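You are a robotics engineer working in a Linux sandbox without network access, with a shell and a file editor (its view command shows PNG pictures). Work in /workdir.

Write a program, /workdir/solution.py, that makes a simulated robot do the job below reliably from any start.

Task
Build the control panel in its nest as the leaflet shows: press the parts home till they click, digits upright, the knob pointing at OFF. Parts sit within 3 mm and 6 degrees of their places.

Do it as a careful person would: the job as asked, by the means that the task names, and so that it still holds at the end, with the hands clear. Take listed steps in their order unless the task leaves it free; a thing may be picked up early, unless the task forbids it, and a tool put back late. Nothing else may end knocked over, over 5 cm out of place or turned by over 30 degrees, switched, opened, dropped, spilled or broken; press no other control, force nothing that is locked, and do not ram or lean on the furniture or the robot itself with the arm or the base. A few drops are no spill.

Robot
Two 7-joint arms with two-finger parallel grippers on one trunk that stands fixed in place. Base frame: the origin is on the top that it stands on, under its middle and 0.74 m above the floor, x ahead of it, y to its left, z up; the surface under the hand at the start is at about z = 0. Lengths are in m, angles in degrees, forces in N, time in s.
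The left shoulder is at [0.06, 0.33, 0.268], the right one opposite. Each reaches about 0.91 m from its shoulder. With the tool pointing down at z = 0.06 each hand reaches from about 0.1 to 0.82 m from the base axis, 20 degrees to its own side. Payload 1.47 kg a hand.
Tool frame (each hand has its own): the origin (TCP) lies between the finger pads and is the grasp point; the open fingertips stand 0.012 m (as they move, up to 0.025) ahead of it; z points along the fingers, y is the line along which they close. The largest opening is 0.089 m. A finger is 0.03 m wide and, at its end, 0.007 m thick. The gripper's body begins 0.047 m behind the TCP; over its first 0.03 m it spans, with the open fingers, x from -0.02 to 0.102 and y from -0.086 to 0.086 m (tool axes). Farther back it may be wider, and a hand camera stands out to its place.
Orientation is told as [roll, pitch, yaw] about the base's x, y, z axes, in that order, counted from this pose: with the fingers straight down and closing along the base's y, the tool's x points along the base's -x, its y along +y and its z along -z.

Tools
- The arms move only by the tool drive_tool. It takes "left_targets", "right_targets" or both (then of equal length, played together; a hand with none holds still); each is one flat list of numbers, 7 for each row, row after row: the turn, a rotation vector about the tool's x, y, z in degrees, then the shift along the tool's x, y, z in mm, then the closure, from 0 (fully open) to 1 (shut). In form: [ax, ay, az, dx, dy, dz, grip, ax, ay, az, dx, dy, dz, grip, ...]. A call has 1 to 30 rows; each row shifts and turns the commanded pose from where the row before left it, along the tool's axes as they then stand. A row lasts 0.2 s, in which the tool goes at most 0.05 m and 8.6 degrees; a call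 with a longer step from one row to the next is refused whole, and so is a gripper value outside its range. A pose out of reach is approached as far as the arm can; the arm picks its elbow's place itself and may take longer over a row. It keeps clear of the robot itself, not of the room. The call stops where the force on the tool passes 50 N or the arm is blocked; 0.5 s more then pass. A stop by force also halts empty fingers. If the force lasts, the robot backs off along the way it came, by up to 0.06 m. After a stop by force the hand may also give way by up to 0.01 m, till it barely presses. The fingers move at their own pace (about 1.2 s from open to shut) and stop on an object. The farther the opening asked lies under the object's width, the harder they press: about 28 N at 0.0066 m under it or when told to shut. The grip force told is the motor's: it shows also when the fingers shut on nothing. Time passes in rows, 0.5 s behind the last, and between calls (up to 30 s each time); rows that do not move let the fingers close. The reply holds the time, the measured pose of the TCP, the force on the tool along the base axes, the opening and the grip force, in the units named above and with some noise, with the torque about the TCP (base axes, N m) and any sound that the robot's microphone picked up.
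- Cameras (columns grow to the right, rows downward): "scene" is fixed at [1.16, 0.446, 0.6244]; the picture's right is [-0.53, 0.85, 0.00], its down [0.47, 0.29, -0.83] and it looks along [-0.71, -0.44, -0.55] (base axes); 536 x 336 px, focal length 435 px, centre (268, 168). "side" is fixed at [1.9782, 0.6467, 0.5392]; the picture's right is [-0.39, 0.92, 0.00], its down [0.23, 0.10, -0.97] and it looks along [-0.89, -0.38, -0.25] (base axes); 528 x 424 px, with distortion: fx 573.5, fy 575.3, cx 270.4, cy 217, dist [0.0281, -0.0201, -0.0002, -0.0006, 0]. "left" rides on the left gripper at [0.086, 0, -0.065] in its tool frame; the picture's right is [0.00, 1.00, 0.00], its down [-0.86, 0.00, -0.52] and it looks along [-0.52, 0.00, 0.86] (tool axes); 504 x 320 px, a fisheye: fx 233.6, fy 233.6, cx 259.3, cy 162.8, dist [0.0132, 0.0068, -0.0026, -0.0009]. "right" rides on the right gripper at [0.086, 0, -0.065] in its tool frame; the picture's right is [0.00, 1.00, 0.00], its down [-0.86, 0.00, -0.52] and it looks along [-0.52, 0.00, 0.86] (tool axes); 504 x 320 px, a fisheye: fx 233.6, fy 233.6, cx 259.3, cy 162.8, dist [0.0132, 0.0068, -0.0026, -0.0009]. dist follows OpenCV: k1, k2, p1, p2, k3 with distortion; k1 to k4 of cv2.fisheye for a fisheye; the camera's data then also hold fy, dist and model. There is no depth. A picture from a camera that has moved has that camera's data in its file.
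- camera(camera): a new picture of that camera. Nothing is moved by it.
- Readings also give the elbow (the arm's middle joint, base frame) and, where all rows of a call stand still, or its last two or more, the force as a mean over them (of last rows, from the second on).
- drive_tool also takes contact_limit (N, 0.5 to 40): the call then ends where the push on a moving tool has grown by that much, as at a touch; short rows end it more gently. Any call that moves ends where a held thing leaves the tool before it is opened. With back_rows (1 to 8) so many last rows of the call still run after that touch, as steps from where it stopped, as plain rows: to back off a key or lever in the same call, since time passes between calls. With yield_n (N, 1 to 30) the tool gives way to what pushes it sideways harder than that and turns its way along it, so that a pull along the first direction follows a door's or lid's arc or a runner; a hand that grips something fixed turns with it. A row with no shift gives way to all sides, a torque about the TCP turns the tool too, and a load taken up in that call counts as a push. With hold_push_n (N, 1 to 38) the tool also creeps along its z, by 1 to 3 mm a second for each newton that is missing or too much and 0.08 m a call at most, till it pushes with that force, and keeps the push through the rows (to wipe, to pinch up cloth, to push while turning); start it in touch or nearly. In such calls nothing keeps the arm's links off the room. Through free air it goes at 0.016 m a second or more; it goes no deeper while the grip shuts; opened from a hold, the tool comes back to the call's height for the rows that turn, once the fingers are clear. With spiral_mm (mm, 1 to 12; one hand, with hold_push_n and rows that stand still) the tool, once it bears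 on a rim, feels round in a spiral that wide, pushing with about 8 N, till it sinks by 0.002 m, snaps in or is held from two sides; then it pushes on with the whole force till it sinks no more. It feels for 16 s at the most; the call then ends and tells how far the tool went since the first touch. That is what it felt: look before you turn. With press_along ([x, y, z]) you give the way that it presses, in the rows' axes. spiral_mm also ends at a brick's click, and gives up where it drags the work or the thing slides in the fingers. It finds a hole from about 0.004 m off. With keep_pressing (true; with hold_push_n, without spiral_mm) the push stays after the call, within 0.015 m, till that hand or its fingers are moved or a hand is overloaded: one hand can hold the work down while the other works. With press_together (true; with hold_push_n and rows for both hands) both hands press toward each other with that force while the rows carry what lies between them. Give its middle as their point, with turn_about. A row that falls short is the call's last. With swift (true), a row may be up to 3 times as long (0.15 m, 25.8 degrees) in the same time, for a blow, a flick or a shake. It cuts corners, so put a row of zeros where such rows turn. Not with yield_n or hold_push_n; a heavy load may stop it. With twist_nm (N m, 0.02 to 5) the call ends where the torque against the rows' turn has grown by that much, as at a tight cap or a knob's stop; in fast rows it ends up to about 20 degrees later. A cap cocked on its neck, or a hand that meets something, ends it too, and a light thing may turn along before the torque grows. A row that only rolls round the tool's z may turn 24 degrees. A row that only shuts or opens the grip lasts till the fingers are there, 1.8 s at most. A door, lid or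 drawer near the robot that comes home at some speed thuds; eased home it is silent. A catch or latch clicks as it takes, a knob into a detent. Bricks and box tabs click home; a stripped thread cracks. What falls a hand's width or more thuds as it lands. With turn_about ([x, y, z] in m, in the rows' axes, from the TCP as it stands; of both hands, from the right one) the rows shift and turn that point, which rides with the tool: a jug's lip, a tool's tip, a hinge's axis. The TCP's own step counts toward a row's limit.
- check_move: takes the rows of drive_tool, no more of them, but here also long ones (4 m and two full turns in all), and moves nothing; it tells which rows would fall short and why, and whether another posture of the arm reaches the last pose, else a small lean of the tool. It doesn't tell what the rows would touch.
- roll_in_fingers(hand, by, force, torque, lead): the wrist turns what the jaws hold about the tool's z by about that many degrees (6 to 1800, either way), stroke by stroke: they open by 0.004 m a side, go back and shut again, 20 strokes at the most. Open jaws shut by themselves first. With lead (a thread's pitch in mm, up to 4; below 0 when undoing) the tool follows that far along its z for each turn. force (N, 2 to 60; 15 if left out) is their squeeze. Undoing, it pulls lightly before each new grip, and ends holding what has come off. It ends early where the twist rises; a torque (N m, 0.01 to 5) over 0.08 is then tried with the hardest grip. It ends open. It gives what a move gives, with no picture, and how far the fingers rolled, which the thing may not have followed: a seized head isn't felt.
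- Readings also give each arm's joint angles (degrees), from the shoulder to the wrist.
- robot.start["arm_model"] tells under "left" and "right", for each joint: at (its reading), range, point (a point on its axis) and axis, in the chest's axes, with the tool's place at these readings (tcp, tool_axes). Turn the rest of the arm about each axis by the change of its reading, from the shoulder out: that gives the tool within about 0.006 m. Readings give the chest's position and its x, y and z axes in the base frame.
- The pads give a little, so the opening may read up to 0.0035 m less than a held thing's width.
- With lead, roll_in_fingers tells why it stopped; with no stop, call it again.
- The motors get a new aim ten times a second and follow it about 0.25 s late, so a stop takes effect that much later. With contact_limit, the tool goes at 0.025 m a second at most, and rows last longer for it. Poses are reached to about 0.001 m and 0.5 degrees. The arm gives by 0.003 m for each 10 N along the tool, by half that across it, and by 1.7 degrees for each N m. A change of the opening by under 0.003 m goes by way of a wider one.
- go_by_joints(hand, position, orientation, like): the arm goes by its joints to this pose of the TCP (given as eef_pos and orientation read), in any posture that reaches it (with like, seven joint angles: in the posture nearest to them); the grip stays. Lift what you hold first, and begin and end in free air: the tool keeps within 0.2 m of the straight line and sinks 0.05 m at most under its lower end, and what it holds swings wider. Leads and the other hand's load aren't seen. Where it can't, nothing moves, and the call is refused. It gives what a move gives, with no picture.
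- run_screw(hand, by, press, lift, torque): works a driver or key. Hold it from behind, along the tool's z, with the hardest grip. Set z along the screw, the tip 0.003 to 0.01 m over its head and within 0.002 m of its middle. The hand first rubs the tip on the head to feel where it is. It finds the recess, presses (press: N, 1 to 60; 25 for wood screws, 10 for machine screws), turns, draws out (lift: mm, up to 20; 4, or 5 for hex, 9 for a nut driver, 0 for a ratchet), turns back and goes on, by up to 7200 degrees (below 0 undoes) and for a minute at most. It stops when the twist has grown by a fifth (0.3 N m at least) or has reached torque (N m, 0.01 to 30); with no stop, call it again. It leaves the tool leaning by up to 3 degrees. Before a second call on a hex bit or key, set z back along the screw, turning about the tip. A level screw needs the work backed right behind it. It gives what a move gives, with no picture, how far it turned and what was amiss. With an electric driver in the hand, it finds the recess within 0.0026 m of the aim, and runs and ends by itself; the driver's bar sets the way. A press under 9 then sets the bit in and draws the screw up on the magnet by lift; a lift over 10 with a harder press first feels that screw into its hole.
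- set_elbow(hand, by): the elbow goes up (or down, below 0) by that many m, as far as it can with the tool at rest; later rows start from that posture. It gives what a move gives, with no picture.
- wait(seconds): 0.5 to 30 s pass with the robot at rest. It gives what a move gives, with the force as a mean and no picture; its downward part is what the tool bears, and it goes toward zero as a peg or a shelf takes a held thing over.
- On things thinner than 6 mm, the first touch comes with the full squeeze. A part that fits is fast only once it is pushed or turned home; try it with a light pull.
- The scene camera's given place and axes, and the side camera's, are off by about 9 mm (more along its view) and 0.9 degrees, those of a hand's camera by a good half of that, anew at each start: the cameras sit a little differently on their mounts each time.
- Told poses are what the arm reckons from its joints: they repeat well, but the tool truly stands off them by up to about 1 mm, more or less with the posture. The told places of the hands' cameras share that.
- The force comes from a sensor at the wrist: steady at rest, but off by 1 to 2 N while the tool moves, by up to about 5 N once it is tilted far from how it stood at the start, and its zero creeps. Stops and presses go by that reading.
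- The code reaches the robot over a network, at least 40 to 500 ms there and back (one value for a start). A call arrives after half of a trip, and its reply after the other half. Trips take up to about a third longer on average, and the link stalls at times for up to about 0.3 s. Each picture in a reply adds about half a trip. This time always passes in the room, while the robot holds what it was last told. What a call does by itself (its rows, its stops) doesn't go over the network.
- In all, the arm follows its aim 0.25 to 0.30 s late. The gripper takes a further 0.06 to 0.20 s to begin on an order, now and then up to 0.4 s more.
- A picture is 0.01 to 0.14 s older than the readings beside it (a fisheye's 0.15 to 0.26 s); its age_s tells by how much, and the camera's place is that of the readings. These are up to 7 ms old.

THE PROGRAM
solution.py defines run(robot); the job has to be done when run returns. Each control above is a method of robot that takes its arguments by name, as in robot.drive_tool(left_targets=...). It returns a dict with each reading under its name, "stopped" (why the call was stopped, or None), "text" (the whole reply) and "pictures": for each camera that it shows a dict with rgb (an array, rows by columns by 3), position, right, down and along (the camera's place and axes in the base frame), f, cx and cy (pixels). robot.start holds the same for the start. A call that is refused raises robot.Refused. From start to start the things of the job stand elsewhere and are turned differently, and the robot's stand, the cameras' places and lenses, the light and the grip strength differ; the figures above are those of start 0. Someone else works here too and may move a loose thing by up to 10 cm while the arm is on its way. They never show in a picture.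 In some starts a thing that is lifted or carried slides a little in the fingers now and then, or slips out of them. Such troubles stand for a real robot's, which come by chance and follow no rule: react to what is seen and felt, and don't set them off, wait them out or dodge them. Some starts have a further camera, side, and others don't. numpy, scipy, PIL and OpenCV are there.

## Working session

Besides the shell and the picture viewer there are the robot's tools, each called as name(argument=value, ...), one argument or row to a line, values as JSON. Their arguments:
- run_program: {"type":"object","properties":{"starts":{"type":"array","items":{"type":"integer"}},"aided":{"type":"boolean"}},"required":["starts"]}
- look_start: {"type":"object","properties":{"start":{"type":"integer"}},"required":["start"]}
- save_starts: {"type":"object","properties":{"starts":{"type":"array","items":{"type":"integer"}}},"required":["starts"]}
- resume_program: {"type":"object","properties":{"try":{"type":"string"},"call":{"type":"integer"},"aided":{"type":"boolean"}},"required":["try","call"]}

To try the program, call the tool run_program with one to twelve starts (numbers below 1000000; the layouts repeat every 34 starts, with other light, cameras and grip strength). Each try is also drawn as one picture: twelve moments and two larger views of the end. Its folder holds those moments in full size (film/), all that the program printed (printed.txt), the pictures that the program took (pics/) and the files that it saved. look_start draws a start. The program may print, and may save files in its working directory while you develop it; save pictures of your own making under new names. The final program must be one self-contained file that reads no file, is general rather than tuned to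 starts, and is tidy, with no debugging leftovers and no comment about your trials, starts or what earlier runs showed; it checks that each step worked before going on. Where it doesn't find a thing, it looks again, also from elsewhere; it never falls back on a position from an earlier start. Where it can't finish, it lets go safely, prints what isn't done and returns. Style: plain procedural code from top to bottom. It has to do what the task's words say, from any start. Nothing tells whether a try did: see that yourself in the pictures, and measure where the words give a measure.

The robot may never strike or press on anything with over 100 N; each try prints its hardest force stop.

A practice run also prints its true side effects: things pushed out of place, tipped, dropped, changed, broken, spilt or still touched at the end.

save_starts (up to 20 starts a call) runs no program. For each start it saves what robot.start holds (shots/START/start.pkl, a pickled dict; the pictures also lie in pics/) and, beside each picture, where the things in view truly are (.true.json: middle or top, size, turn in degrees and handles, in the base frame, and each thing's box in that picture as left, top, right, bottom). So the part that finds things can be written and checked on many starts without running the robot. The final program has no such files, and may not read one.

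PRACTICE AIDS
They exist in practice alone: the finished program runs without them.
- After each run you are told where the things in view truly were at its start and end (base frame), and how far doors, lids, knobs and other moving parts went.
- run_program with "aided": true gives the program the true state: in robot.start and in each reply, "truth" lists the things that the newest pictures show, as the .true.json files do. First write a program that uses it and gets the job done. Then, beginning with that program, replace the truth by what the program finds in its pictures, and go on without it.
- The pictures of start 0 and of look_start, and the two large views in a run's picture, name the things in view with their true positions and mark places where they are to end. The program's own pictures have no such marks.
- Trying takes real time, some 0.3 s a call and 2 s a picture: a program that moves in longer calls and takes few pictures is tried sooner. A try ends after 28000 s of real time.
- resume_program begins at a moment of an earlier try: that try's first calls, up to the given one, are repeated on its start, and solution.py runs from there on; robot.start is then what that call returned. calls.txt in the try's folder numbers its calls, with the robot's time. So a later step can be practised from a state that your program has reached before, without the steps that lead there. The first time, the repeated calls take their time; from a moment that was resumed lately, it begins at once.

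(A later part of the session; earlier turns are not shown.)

run_program(
  starts=[103,105,106,108,109,114,119,151,169],
)

```text
start 103: the program ran to its end; ended at 1841 s after 925 calls; force stops 0; side effects: none; picture: runs/043_start103/film.png
truly, at the start (base frame, m): panel housing middle [0.472, 0.079, 0.015], turned -1.0 degrees; circuit board middle [0.763, -0.187, 0.031], turned -171.0 degrees; light ring middle [0.668, 0.147, 0.013], turned -90.0 degrees; relay middle [0.689, 0.017, 0.009], turned -111.0 degrees; relay middle [0.794, 0.016, 0.009], turned 50.0 degrees; display module middle [0.726, -0.062, 0.01], turned -147.0 degrees; buzzer middle [0.53, 0.17, 0.009], turned -128.0 degrees; fascia middle [0.375, -0.201, 0.012], turned -27.0 degrees; red power button middle [0.227, 0.177, 0.009], turned 158.0 degrees; grey option button middle [0.281, 0.078, 0.009], turned 170.0 degrees; grey option button middle [0.394, 0.187, 0.009], turned -173.0 degrees; grey option button middle [0.175, -0.11, 0.009], turned -168.0 degrees; grey option button middle [0.457, 0.154, 0.009], turned 7.0 degrees; grey option button middle [0.249, -0.081, 0.009], turned -15.0 degrees; green start button middle [0.138, 0.199, 0.009], turned -36.0 degrees; display window middle [0.208, 0.106, 0.006], turned 17.0 degrees
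truly, at the end (base frame, m): panel housing middle [0.47, -0.05, 0.027], turned 180.0 degrees; circuit board middle [0.47, -0.05, 0.04], turned 180.0 degrees; light ring middle [0.542, -0.05, 0.035], turned 107.0 degrees; relay middle [0.35, -0.061, 0.033], turned 0.0 degrees; relay middle [0.588, -0.061, 0.033], turned 0.0 degrees; display module middle [0.43, -0.061, 0.034], turned -180.0 degrees; buzzer middle [0.382, -0.061, 0.033], turned -45.0 degrees; fascia middle [0.47, -0.05, 0.042], turned 180.0 degrees; red power button middle [0.59, -0.034, 0.049], turned 76.0 degrees; grey option button middle [0.494, -0.034, 0.049], turned 115.0 degrees; grey option button middle [0.416, -0.034, 0.049], turned -92.0 degrees; grey option button middle [0.442, -0.034, 0.049], turned -94.0 degrees; grey option button middle [0.468, -0.034, 0.049], turned 169.0 degrees; grey option button middle [0.39, -0.033, 0.049], turned -170.0 degrees; green start button middle [0.352, -0.033, 0.049], turned 64.0 degrees; display window middle [0.43, -0.061, 0.05], turned 0.0 degrees
KNOB -0.1
All parts are in.
MB 354 seated 17 hitches 1 cpu 212

start 105: the program ran to its end; ended at 1593 s after 898 calls; force stops 0; side effects: none; picture: runs/043_start105/film.png
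truly, at the start (base frame, m): panel housing middle [0.476, 0.092, 0.015], turned 178.0 degrees; circuit board middle [0.716, -0.169, 0.033], turned -161.0 degrees; light ring middle [0.779, 0.076, 0.013], turned -14.0 degrees; relay middle [0.706, 0.15, 0.009], turned -131.0 degrees; relay middle [0.75, -0.045, 0.009], turned -136.0 degrees; display module middle [0.454, 0.165, 0.01], turned 28.0 degrees; buzzer middle [0.761, 0.014, 0.009], turned 54.0 degrees; fascia middle [0.338, -0.139, 0.015], turned 163.0 degrees; red power button middle [0.292, -0.234, 0.009], turned -64.0 degrees; grey option button middle [0.329, 0.195, 0.009], turned 149.0 degrees; grey option button middle [0.152, 0.135, 0.009], turned 48.0 degrees; grey option button middle [0.237, 0.161, 0.009], turned 90.0 degrees; grey option button middle [0.286, 0.11, 0.009], turned -94.0 degrees; grey option button middle [0.121, -0.069, 0.009], turned -76.0 degrees; green start button middle [0.415, 0.027, 0.009], turned 10.0 degrees; display window middle [0.25, -0.059, 0.006], turned 9.0 degrees
truly, at the end (base frame, m): panel housing middle [0.47, -0.051, 0.027], turned 0.0 degrees; circuit board middle [0.47, -0.051, 0.04], turned 180.0 degrees; light ring middle [0.542, -0.051, 0.035], turned 122.0 degrees; relay middle [0.35, -0.061, 0.033], turned 1.0 degrees; relay middle [0.588, -0.062, 0.033], turned -1.0 degrees; display module middle [0.43, -0.062, 0.034], turned 180.0 degrees; buzzer middle [0.382, -0.062, 0.033], turned -61.0 degrees; fascia middle [0.47, -0.051, 0.042], turned 180.0 degrees; red power button middle [0.59, -0.035, 0.049], turned 16.0 degrees; grey option button middle [0.494, -0.035, 0.049], turned -44.0 degrees; grey option button middle [0.416, -0.035,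 0.049], turned 93.0 degrees; grey option button middle [0.442, -0.035, 0.049], turned 166.0 degrees; grey option button middle [0.39, -0.035, 0.049], turned -129.0 degrees; grey option button middle [0.468, -0.035, 0.049], turned -117.0 degrees; green start button middle [0.352, -0.034, 0.049], turned -79.0 degrees; display window middle [0.43, -0.062, 0.05], turned 0.0 degrees
KNOB 0.2
All parts are in.
MB 354 seated 17 hitches 2 cpu 222

start 106: the program ran to its end; ended at 1733 s after 1051 calls; force stops 0; side effects: none; picture: runs/043_start106/film.png
truly, at the start (base frame, m): panel housing middle [0.476, 0.217, 0.015], turned 34.0 degrees; circuit board middle [0.72, -0.11, 0.033], turned 177.0 degrees; light ring middle [0.717, 0.19, 0.013], turned -138.0 degrees; relay middle [0.742, -0.004, 0.009], turned 99.0 degrees; relay middle [0.798, 0.103, 0.009], turned -61.0 degrees; display module middle [0.646, 0.157, 0.01], turned 74.0 degrees; buzzer middle [0.728, 0.04, 0.009], turned -152.0 degrees; fascia middle [0.445, -0.166, 0.015], turned 79.0 degrees; red power button middle [0.131, -0.123, 0.009], turned -94.0 degrees; grey option button middle [0.305, -0.004, 0.009], turned -149.0 degrees; grey option button middle [0.374, 0.087, 0.009], turned -5.0 degrees; grey option button middle [0.281, 0.162, 0.009], turned 108.0 degrees; grey option button middle [0.193, -0.107, 0.009], turned -101.0 degrees; grey option button middle [0.204, -0.018, 0.009], turned -107.0 degrees; green start button middle [0.122, 0.002, 0.009], turned 96.0 degrees; display window middle [0.184, 0.306, 0.006], turned 99.0 degrees
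truly, at the end (base frame, m): panel housing middle [0.519, 0.0, 0.027], turned 180.0 degrees; circuit board middle [0.52, 0.0, 0.04], turned 180.0 degrees; light ring middle [0.592, 0.0, 0.035], turned -174.0 degrees; relay middle [0.638, -0.011, 0.033], turned 0.0 degrees; relay middle [0.4, -0.011, 0.033], turned 0.0 degrees; display module middle [0.48, -0.011, 0.034], turned 180.0 degrees; buzzer middle [0.432, -0.011, 0.033], turned 70.0 degrees; fascia middle [0.519, 0.0, 0.042], turned 180.0 degrees; red power button middle [0.639, 0.016, 0.049], turned -25.0 degrees; grey option button middle [0.543, 0.016, 0.049], turned 143.0 degrees; grey option button middle [0.439, 0.017, 0.049], turned -97.0 degrees; grey option button middle [0.465, 0.017, 0.049], turned -102.0 degrees; grey option button middle [0.491, 0.016, 0.049], turned 112.0 degrees; grey option button middle [0.517, 0.016, 0.049], turned -161.0 degrees; green start button middle [0.401, 0.017, 0.049], turned -121.0 degrees; display window middle [0.479, -0.011, 0.05], turned 180.0 degrees
KNOB -0.2
All parts are in.
MB 354 seated 17 hitches 2 cpu 292

start 108: the program ran to its end; ended at 1582 s after 892 calls; force stops 0; side effects: none; picture: runs/043_start108/film.png
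truly, at the start (base frame, m): panel housing middle [0.411, 0.261, 0.015], turned -89.0 degrees; circuit board middle [0.793, 0.095, 0.021], turned -93.0 degrees; light ring middle [0.56, 0.209, 0.013], turned -119.0 degrees; relay middle [0.777, -0.165, 0.009], turned -145.0 degrees; relay middle [0.725, 0.241, 0.009], turned 100.0 degrees; display module middle [0.653, 0.182, 0.01], turned -162.0 degrees; buzzer middle [0.581, 0.104, 0.009], turned -116.0 degrees; fascia middle [0.352, -0.148, 0.011], turned 137.0 degrees; red power button middle [0.334, 0.151, 0.009], turned 77.0 degrees; grey option button middle [0.302, 0.145, 0.009], turned 12.0 degrees; grey option button middle [0.078, -0.141, 0.009], turned 72.0 degrees; grey option button middle [0.323, 0.264, 0.009], turned -121.0 degrees; grey option button middle [0.337, 0.114, 0.009], turned 61.0 degrees; grey option button middle [0.079, -0.046, 0.009], turned 1.0 degrees; green start button middle [0.543, 0.091, 0.009], turned 154.0 degrees; display window middle [0.141, -0.147, 0.006], turned -111.0 degrees
truly, at the end (base frame, m): panel housing middle [0.469, 0.0, 0.027], turned 0.0 degrees; circuit board middle [0.47, 0.0, 0.04], turned -180.0 degrees; light ring middle [0.542, 0.0, 0.035], turned -91.0 degrees; relay middle [0.588, -0.011, 0.033], turned 180.0 degrees; relay middle [0.35, -0.011, 0.033], turned -180.0 degrees; display module middle [0.43, -0.011, 0.034], turned -179.0 degrees; buzzer middle [0.382, -0.011, 0.033], turned -91.0 degrees; fascia middle [0.469, 0.0, 0.042], turned -180.0 degrees; red power button middle [0.589, 0.016, 0.049], turned -3.0 degrees; grey option button middle [0.389, 0.016, 0.049], turned -166.0 degrees; grey option button middle [0.415, 0.016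, 0.049], turned -57.0 degrees; grey option button middle [0.493, 0.016, 0.049], turned 36.0 degrees; grey option button middle [0.467, 0.016, 0.049], turned 0.0 degrees; grey option button middle [0.441, 0.016, 0.049], turned -74.0 degrees; green start button middle [0.351, 0.016, 0.049], turned -102.0 degrees; display window middle [0.429, -0.011, 0.05], turned 0.0 degrees
KNOB 0.3
All parts are in.
MB 353 seated 17 hitches 0 cpu 219

start 109: the program ran to its end; ended at 1478 s after 878 calls; force stops 0; side effects: none; picture: runs/043_start109/film.png
truly, at the start (base frame, m): panel housing middle [0.469, 0.077, 0.015], turned 180.0 degrees; circuit board middle [0.64, -0.174, 0.033], turned -168.0 degrees; light ring middle [0.656, 0.189, 0.013], turned -44.0 degrees; relay middle [0.661, -0.092, 0.009], turned -156.0 degrees; relay middle [0.615, 0.024, 0.009], turned -18.0 degrees; display module middle [0.468, 0.168, 0.01], turned -105.0 degrees; buzzer middle [0.685, -0.049, 0.009], turned 38.0 degrees; fascia middle [0.295, -0.183, 0.016], turned 179.0 degrees; red power button middle [0.231, -0.068, 0.009], turned -97.0 degrees; grey option button middle [0.268, 0.178, 0.009], turned 113.0 degrees; grey option button middle [0.293, 0.05, 0.009], turned 56.0 degrees; grey option button middle [0.281, -0.06, 0.009], turned 153.0 degrees; grey option button middle [0.278, -0.1, 0.009], turned 66.0 degrees; grey option button middle [0.288, 0.142, 0.009], turned -69.0 degrees; green start button middle [0.416, 0.147, 0.009], turned -96.0 degrees; display window middle [0.153, -0.098, 0.006], turned 26.0 degrees
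truly, at the end (base frame, m): panel housing middle [0.47, -0.051, 0.027], turned 0.0 degrees; circuit board middle [0.47, -0.051, 0.04], turned 180.0 degrees; light ring middle [0.542, -0.052, 0.035], turned 124.0 degrees; relay middle [0.35, -0.062, 0.033], turned 1.0 degrees; relay middle [0.588, -0.062, 0.033], turned 0.0 degrees; display module middle [0.43, -0.062, 0.034], turned 180.0 degrees; buzzer middle [0.382, -0.062, 0.033], turned 66.0 degrees; fascia middle [0.47, -0.051, 0.042], turned 180.0 degrees; red power button middle [0.59, -0.035, 0.049], turned -22.0 degrees; grey option button middle [0.442, -0.035, 0.049], turned 177.0 degrees; grey option button middle [0.468, -0.035, 0.049], turned 61.0 degrees; grey option button middle [0.416, -0.035, 0.049], turned 158.0 degrees; grey option button middle [0.39, -0.035, 0.049], turned 67.0 degrees; grey option button middle [0.494, -0.035, 0.049], turned -9.0 degrees; green start button middle [0.352, -0.035, 0.049], turned -5.0 degrees; display window middle [0.43, -0.062, 0.05], turned 0.0 degrees
KNOB 0.3
All parts are in.
MB 355 seated 17 hitches 2 cpu 241

start 114: the program ran to its end; ended at 2808 s after 916 calls; force stops 0; side effects: none; picture: runs/043_start114/film.png
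truly, at the start (base frame, m): panel housing middle [0.419, 0.167, 0.015], turned 32.0 degrees; circuit board middle [0.56, -0.186, 0.031], turned 94.0 degrees; light ring middle [0.626, 0.088, 0.013], turned -82.0 degrees; relay middle [0.731, 0.134, 0.009], turned 151.0 degrees; relay middle [0.682, -0.226, 0.009], turned -7.0 degrees; display module middle [0.783, -0.035, 0.01], turned 51.0 degrees; buzzer middle [0.682, 0.16, 0.009], turned 67.0 degrees; fascia middle [0.43, -0.203, 0.014], turned 103.0 degrees; red power button middle [0.192, 0.23, 0.009], turned 110.0 degrees; grey option button middle [0.232, 0.1, 0.009], turned -103.0 degrees; grey option button middle [0.15, 0.213, 0.009], turned 105.0 degrees; grey option button middle [0.2, -0.066, 0.009], turned 148.0 degrees; grey option button middle [0.168, -0.168, 0.009], turned 28.0 degrees; grey option button middle [0.107, -0.109, 0.009], turned -121.0 degrees; green start button middle [0.319, 0.02, 0.009], turned -94.0 degrees; display window middle [0.232, 0.172, 0.006], turned -47.0 degrees
truly, at the end (base frame, m): panel housing middle [0.469, -0.047, 0.039], turned -179.0 degrees; circuit board middle [0.562, -0.187, 0.031], turned 91.0 degrees; light ring middle [0.626, 0.088, 0.013], turned -82.0 degrees; relay middle [0.731, 0.134, 0.009], turned 151.0 degrees; relay middle [0.682, -0.226, 0.009], turned -7.0 degrees; display module middle [0.783, -0.035, 0.01], turned 51.0 degrees; buzzer middle [0.682, 0.16, 0.009], turned 67.0 degrees; fascia middle [0.582, 0.159, 0.006], turned -135.0 degrees; red power button middle [0.192, 0.23, 0.009], turned 110.0 degrees; grey option button middle [0.232, 0.1, 0.009], turned -103.0 degrees; grey option button middle [0.15, 0.213, 0.009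], turned 105.0 degrees; grey option button middle [0.2, -0.066, 0.009], turned 148.0 degrees; green start button middle [0.319, 0.02, 0.009], turned -94.0 degrees; display window middle [0.232, 0.172, 0.006], turned -47.0 degrees; program knob middle [0.25, -0.095, 0.01], turned 156.0 degrees; bench meter range knob middle [0.858, -0.303, 0.05], turned to 0.0 degrees (shut 0.0, open 180.0)
truly, parts that move: bench meter range knob turns from 0 (shut) to 180 (open) degrees: 0 at the start, 0 to 0 on the way, 0 at the end
ERROR SystemError('too many')
MB 443 seated 0 hitches 17 cpu 1435

start 119: the program ran to its end; ended at 1395 s after 867 calls; force stops 0; side effects: none; picture: runs/043_start119/film.png
truly, at the start (base frame, m): panel housing middle [0.576, 0.112, 0.015], turned 177.0 degrees; circuit board middle [0.653, -0.149, 0.028], turned -30.0 degrees; light ring middle [0.896, -0.154, 0.013], turned 77.0 degrees; relay middle [0.808, 0.238, 0.009], turned -132.0 degrees; relay middle [0.886, 0.07, 0.009], turned -147.0 degrees; display module middle [0.803, 0.028, 0.01], turned 173.0 degrees; buzzer middle [0.663, 0.243, 0.009], turned 165.0 degrees; fascia middle [0.349, -0.121, 0.016], turned -177.0 degrees; red power button middle [0.245, 0.224, 0.009], turned 126.0 degrees; grey option button middle [0.141, -0.11, 0.009], turned 132.0 degrees; grey option button middle [0.516, 0.212, 0.009], turned -175.0 degrees; grey option button middle [0.255, -0.024, 0.009], turned 167.0 degrees; grey option button middle [0.095, 0.088, 0.009], turned 19.0 degrees; grey option button middle [0.195, 0.129, 0.009], turned -86.0 degrees; green start button middle [0.265, -0.225, 0.009], turned -126.0 degrees; display window middle [0.323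, 0.269, 0.006], turned -156.0 degrees
truly, at the end (base frame, m): panel housing middle [0.52, 0.0, 0.027], turned 0.0 degrees; circuit board middle [0.52, 0.0, 0.04], turned -180.0 degrees; light ring middle [0.592, 0.001, 0.035], turned -27.0 degrees; relay middle [0.638, -0.011, 0.033], turned -180.0 degrees; relay middle [0.4, -0.011, 0.033], turned 0.0 degrees; display module middle [0.48, -0.011, 0.034], turned -180.0 degrees; buzzer middle [0.432, -0.011, 0.033], turned 42.0 degrees; fascia middle [0.52, 0.0, 0.042], turned -180.0 degrees; red power button middle [0.64, 0.017, 0.049], turned 51.0 degrees; grey option button middle [0.518, 0.016, 0.049], turned -15.0 degrees; grey option button middle [0.544, 0.016, 0.049], turned 161.0 degrees; grey option button middle [0.466, 0.016, 0.049], turned -59.0 degrees; grey option button middle [0.44, 0.016, 0.049], turned -130.0 degrees; grey option button middle [0.492, 0.016, 0.049], turned -12.0 degrees; green start button middle [0.402, 0.016, 0.049], turned -106.0 degrees; display window middle [0.48, -0.011, 0.05], turned -180.0 degrees
truly, parts that move: bench meter range knob turns from 0 (shut) to 180 (open) degrees: 0 at the start, 0 to 0 on the way, 0 at the end
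KNOB -1.0
All parts are in.
MB 354 seated 17 hitches 1 cpu 207

start 151: the program ran to its end; ended at 1183 s after 780 calls; force stops 0; side effects: none; picture: runs/043_start151/film.png
truly, at the start (base frame, m): panel housing middle [0.509, 0.222, 0.015], turned 3.0 degrees; circuit board middle [0.685, -0.163, 0.024], turned 72.0 degrees; light ring middle [0.849, -0.029, 0.013], turned 104.0 degrees; relay middle [0.635, 0.153, 0.009], turned 136.0 degrees; relay middle [0.675, 0.16, 0.009], turned 167.0 degrees; display module middle [0.577, 0.128, 0.01], turned -120.0 degrees; buzzer middle [0.808, 0.09, 0.009], turned -117.0 degrees; fascia middle [0.462, -0.083, 0.016], turned -80.0 degrees; red power button middle [0.394, 0.161, 0.009], turned 169.0 degrees; grey option button middle [0.34, 0.137, 0.009], turned 134.0 degrees; grey option button middle [0.252, -0.027, 0.009], turned -174.0 degrees; grey option button middle [0.267, 0.227, 0.009], turned -162.0 degrees; grey option button middle [0.38, 0.115, 0.009], turned 80.0 degrees; grey option button middle [0.343, -0.248, 0.009], turned 121.0 degrees; green start button middle [0.132, -0.096, 0.009], turned -118.0 degrees; display window middle [0.316, 0.196, 0.006], turned 56.0 degrees
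truly, at the end (base frame, m): panel housing middle [0.52, 0.0, 0.027], turned 0.0 degrees; circuit board middle [0.52, 0.0, 0.04], turned -180.0 degrees; light ring middle [0.592, 0.001, 0.035], turned 125.0 degrees; relay middle [0.638, -0.011, 0.033], turned 1.0 degrees; relay middle [0.4, -0.012, 0.033], turned -180.0 degrees; display module middle [0.48, -0.011, 0.034], turned -180.0 degrees; buzzer middle [0.432, -0.011, 0.033], turned 20.0 degrees; fascia middle [0.52, 0.0, 0.042], turned -180.0 degrees; red power button middle [0.64, 0.016, 0.049], turned -24.0 degrees; grey option button middle [0.518, 0.016, 0.049], turned 59.0 degrees; grey option button middle [0.544, 0.016, 0.049], turned 110.0 degrees; grey option button middle [0.44, 0.016, 0.049], turned 152.0 degrees; grey option button middle [0.492, 0.016, 0.049], turned -13.0 degrees; grey option button middle [0.466, 0.016, 0.049], turned -170.0 degrees; green start button middle [0.402, 0.016, 0.049], turned -164.0 degrees; display window middle [0.48, -0.011, 0.05], turned 0.0 degrees
KNOB -0.6
All parts are in.
MB 353 seated 17 hitches 0 cpu 186

start 169: the program ran to its end; ended at 1908 s after 1177 calls; force stops 0; side effects: none; picture: runs/043_start169/film.png
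truly, at the start (base frame, m): panel housing middle [0.419, 0.127, 0.015], turned 180.0 degrees; circuit board middle [0.544, -0.128, 0.033], turned -173.0 degrees; light ring middle [0.838, 0.013, 0.013], turned -147.0 degrees; relay middle [0.655, 0.019, 0.009], turned -92.0 degrees; relay middle [0.63, 0.099, 0.009], turned -133.0 degrees; display module middle [0.532, -0.225, 0.01], turned 52.0 degrees; buzzer middle [0.568, -0.06, 0.009], turned -101.0 degrees; fascia middle [0.209, -0.189, 0.011], turned -14.0 degrees; red power button middle [0.026, 0.123, 0.009], turned -148.0 degrees; grey option button middle [0.229, -0.015, 0.009], turned 29.0 degrees; grey option button middle [0.35, -0.071, 0.007], turned -2.0 degrees; grey option button middle [0.318, 0.072, 0.009], turned -91.0 degrees; grey option button middle [0.239, 0.136, 0.009], turned -19.0 degrees; grey option button middle [0.263, 0.271, 0.009], turned 92.0 degrees; green start button middle [0.161, 0.234, 0.009], turned -159.0 degrees; display window middle [0.351, 0.246, 0.006], turned 33.0 degrees
truly, at the end (base frame, m): panel housing middle [0.42, 0.0, 0.027], turned 0.0 degrees; circuit board middle [0.42, 0.0, 0.04], turned 180.0 degrees; light ring middle [0.492, 0.0, 0.035], turned 34.0 degrees; relay middle [0.538, -0.011, 0.033], turned 0.0 degrees; relay middle [0.3, -0.011, 0.033], turned 0.0 degrees; display module middle [0.38, -0.011, 0.034], turned 180.0 degrees; buzzer middle [0.332, -0.011, 0.033], turned 80.0 degrees; fascia middle [0.42, 0.0, 0.042], turned 180.0 degrees; red power button middle [0.54, 0.016, 0.049], turned -154.0 degrees; grey option button middle [0.392, 0.016, 0.049], turned 34.0 degrees; grey option button middle [0.34, 0.016, 0.049], turned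 -9.0 degrees; grey option button middle [0.366, 0.016, 0.049], turned -3.0 degrees; grey option button middle [0.418, 0.016, 0.049], turned -111.0 degrees; grey option button middle [0.444, 0.016, 0.049], turned 105.0 degrees; green start button middle [0.302, 0.017, 0.049], turned 90.0 degrees; display window middle [0.38, -0.011, 0.05], turned 0.0 degrees
KNOB 0.6
All parts are in.
MB 354 seated 17 hitches 4 cpu 307
```

```bash
cd /workdir; cut -c1-220 runs/043_start114/log.txt | head -150; grep -h HITCH runs/043_start1{03,05,06,09,19,69}/log.txt; grep -l leant runs/043*/trace.txt
```

```text
78/17 STOCK tray[179 15]0:1.99 board[560 -186]8:1.71 fasci[431 -203]5:1.95 housi[419 168]1:1.71 rack[300 -170]0:1.84 rack[634 -170]0:1.72 green[319 20]0:3.22 red b[192 229]0:3.02 ring[626 88]0:2.99 relay[682 -226]0:2.89 
90/19 FASCIA [429.8 -203.4 8.4] yaw 102.8 tilt 5.7 0.92 0.9 178 
90/19 MOVE fascia left [432.6 -204. 36.7] yaw -77.2 tilt 174.3 -> [582. 159. 22.5] yaw 45.0 tilt 180.0
99/20  hover [-0.3 0.1 0.7 -0.1 -0. 0.1] [0.87] 
102/20  grip [0.1 -0.6 -0. 0.1 -0.5 -0. ] 0.1
107/21  in hand [-0.3 0.5 0.1 0. 0.1 0.1] [0.66] 
110/21  laid [-0.1 -0.6 6.9 -0. -0.1 0.1] [-0.2, 0.9, 1.0]
123/23 BOARD [557.2 -185.2 10.4] yaw 93.9 tilt 7.5 0.78 0.76 233 
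123/23 MOVE board right [554.6 -204.8 44. ] yaw 4.3 tilt 172.5 -> [294.5 311. 34. ] yaw -90.0 tilt 180.0
127/24  hover [0.2 -0.5 0.6 0. 0.3 -0.1] [0.77] 
132/24  grip [0.9 0.1 -0.4 0.1 0.1 0. ] -0.2
136/25  in hand [-0.2 0.1 -0.3 -0. 0.1 -0.1] [0.79] 
138/25  laid [-0.2 0.7 1.1 -0. 0.2 0. ] [-0.3, 0.8, 1.9]
140/25 HITCH the right arm finds no free way
148/27 BOARD [557.1 -184.5 10.5] yaw 93.9 tilt 7.4 0.78 0.76 278 
148/27 MOVE board right [554.5 -204.1 44.1] yaw 4.3 tilt 172.6 -> [362.5 -284. 34. ] yaw 90.0 tilt 180.0
152/28  hover [0.3 0. 0.4 -0.1 0.2 0. ] [0.77] 
157/28  grip [-0.5 -0.4 -0.1 -0.1 0. 0.3] -0.2
159/28 HITCH the board slipped out of the fingers
169/30 HOUSING [418.5 167.6 -0. ] yaw 31.9 tilt 0.0 0.72 0.72 312 
178/31  hover [-0.6 -1.3 0.1 0.2 -0.3 -0. ] [0.67] 
183/31  grip [0.1 0.6 -0.5 -0. 0. 0. ] 0.1
188/32  in hand [-0. 0.3 0.1 -0. -0.3 -0.1] [0.55] 
193/32  base [0. 0. 0.] touch [0.3 0.8 15.1] [0.5, 0.0, 0.5] 
194/32  press True [4.7 2.7 11.3] [-0.3, -0.1, 1.6] it sank and bears again, or is held fro
195/32  press True [4. 1.9 10.1] [2.3, -8.6, 6.0] 
199/33  in hand [0. -0.1 -0.1 -0. -0.4 0.2] [0.51] 
204/33  base [0. 0. 0.] touch [0.9 -0.3 14.6] [1.3, -0.1, 0.2] 
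205/33  press True [5.9 5.9 9.2] [1.8, 2.0, 1.6] 
206/33  press True [10.2 -3.8 8.4] [-0.1, -3.8, 9.6] 
211/34  in hand [0. -0.1 -0.1 -0.1 0.2 0.2] [0.55] 
213/34  laid [1.3 0.9 0.4 0.1 -0.8 -0.2] [0.6, 0.6, 1.8]
215/34 HITCH the housing won't go home
226/36 HOUSING [424. 171. -0.] yaw 32.2 tilt 0.0 0.71 0.71 450 
230/37  hover [1.6 0.9 0.1 -0.1 0. -0.1] [0.67] 
235/37  grip [-0.3 -0.1 0.9 0.1 -0. -0.2] 0.1
240/38  in hand [0. 0.3 0.1 0. -0.1 0. ] [0.61] 
244/38  base [0. 0. 0.] touch [0.3 0.4 11.5] [-0.9, 0.4, 1.2] 
245/38  press True [0.7 -2.8 10.9] [5.4, 6.0, 5.0] 
246/38  press True [0.6 3.1 10.6] [-0.4, 0.8, 1.3] it sank and bears again, or is held from
250/39  in hand [0. 0.2 0.1 0. -0. -0.1] [0.53] 
253/39  base [0. 0. 0.] touch [0.3 -0.6 10.5] [-0.2, -0.3, 0.0] 
254/39  press True [11.1 -3.2 10.6] [-0.4, 2.6, 6.7] 
255/39  press True [15.6 -1.4 10.5] [-2.2, 4.7, 7.6] 
260/40  in hand [0. 0.4 -0.2 -0.1 -0.8 -0.6] [0.59] 
262/40  laid [0.2 -0.6 -0. -0.4 0.7 -0.1] [0.5, 0.9, 1.9]
264/40 HITCH the housing won't go home
270/42 HOUSING [422.5 168.9 -0. ] yaw -148.8 tilt 0.0 0.69 0.69 565 
279/43  hover [-0.3 -1.3 0.1 -0. -0.2 -0.1] [0.64] 
284/43  grip [-0.1 -0.1 0.3 -0.1 0.1 0. ] 0.1
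289/44  in hand [-0.5 0.3 0.1 0. -0.4 -0. ] [0.61] 
293/44  base [0. 0. 0.] touch [0.2 -0.5 17.3] [0.1, 0.1, -0.4] 
294/44  press True [5.3 0.1 12.7] [-1.6, 2.6, 6.7] 
295/44  press True [5.2 1.4 12.6] [-3.5, -1.7, 7.3] 
299/45  in hand [0.7 -0. 0.1 0. -0.4 0.3] [0.53] 
303/45  base [0. 0. 0.] touch [0.8 0.9 14.2] [-0.2, 0.2, -0.3] 
304/45  press True [2.7 2.8 11.2] [0.1, -6.8, 8.2] 
305/45  press True [3.3 -8.2 11.3] [2.3, 8.0, 2.3] 
311/45 HITCH the housing won't go home
322/47  merit 0.14 [482.6 -16.8 34.8] yaw 140.9 tilt 15.8 
322/47 HITCH the housing is not where it was
526/73 HITCH no housing is to be seen
704/98  barred right [34. 63. -30. 60. -25. 40. 82.]
717/99 HITCH no housing is to be seen
916/125 HITCH no housing is to be seen
916/125 HITCH no housing is to be seen
916/125 HITCH no housing is to be seen
916/125 HITCH no housing is to be seen
916/125 HITCH no housing is to be seen
916/125 HITCH no housing is to be seen
916/125 HITCH no housing is to be seen
916/125 HITCH no housing is to be seen
916/125 HITCH no housing is to be seen
307/48 HITCH the fingers did not close on the relay
556/90 HITCH the fingers did not close on the grey button
834/131 HITCH the window won't go home
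492/75 HITCH the fascia slipped out of the fingers
969/141 HITCH the knob is no longer where it was
137/25 HITCH the board slipped out of the fingers
517/85 HITCH the right arm was stopped or lost its load
281/47 HITCH the fingers did not close on the relay
350/54 HITCH the ring slipped out of the fingers
454/70 HITCH the left arm was stopped or lost its load
787/117 HITCH the grey button slipped out of the fingers
834/126 HITCH the fingers did not close on the grey button
```

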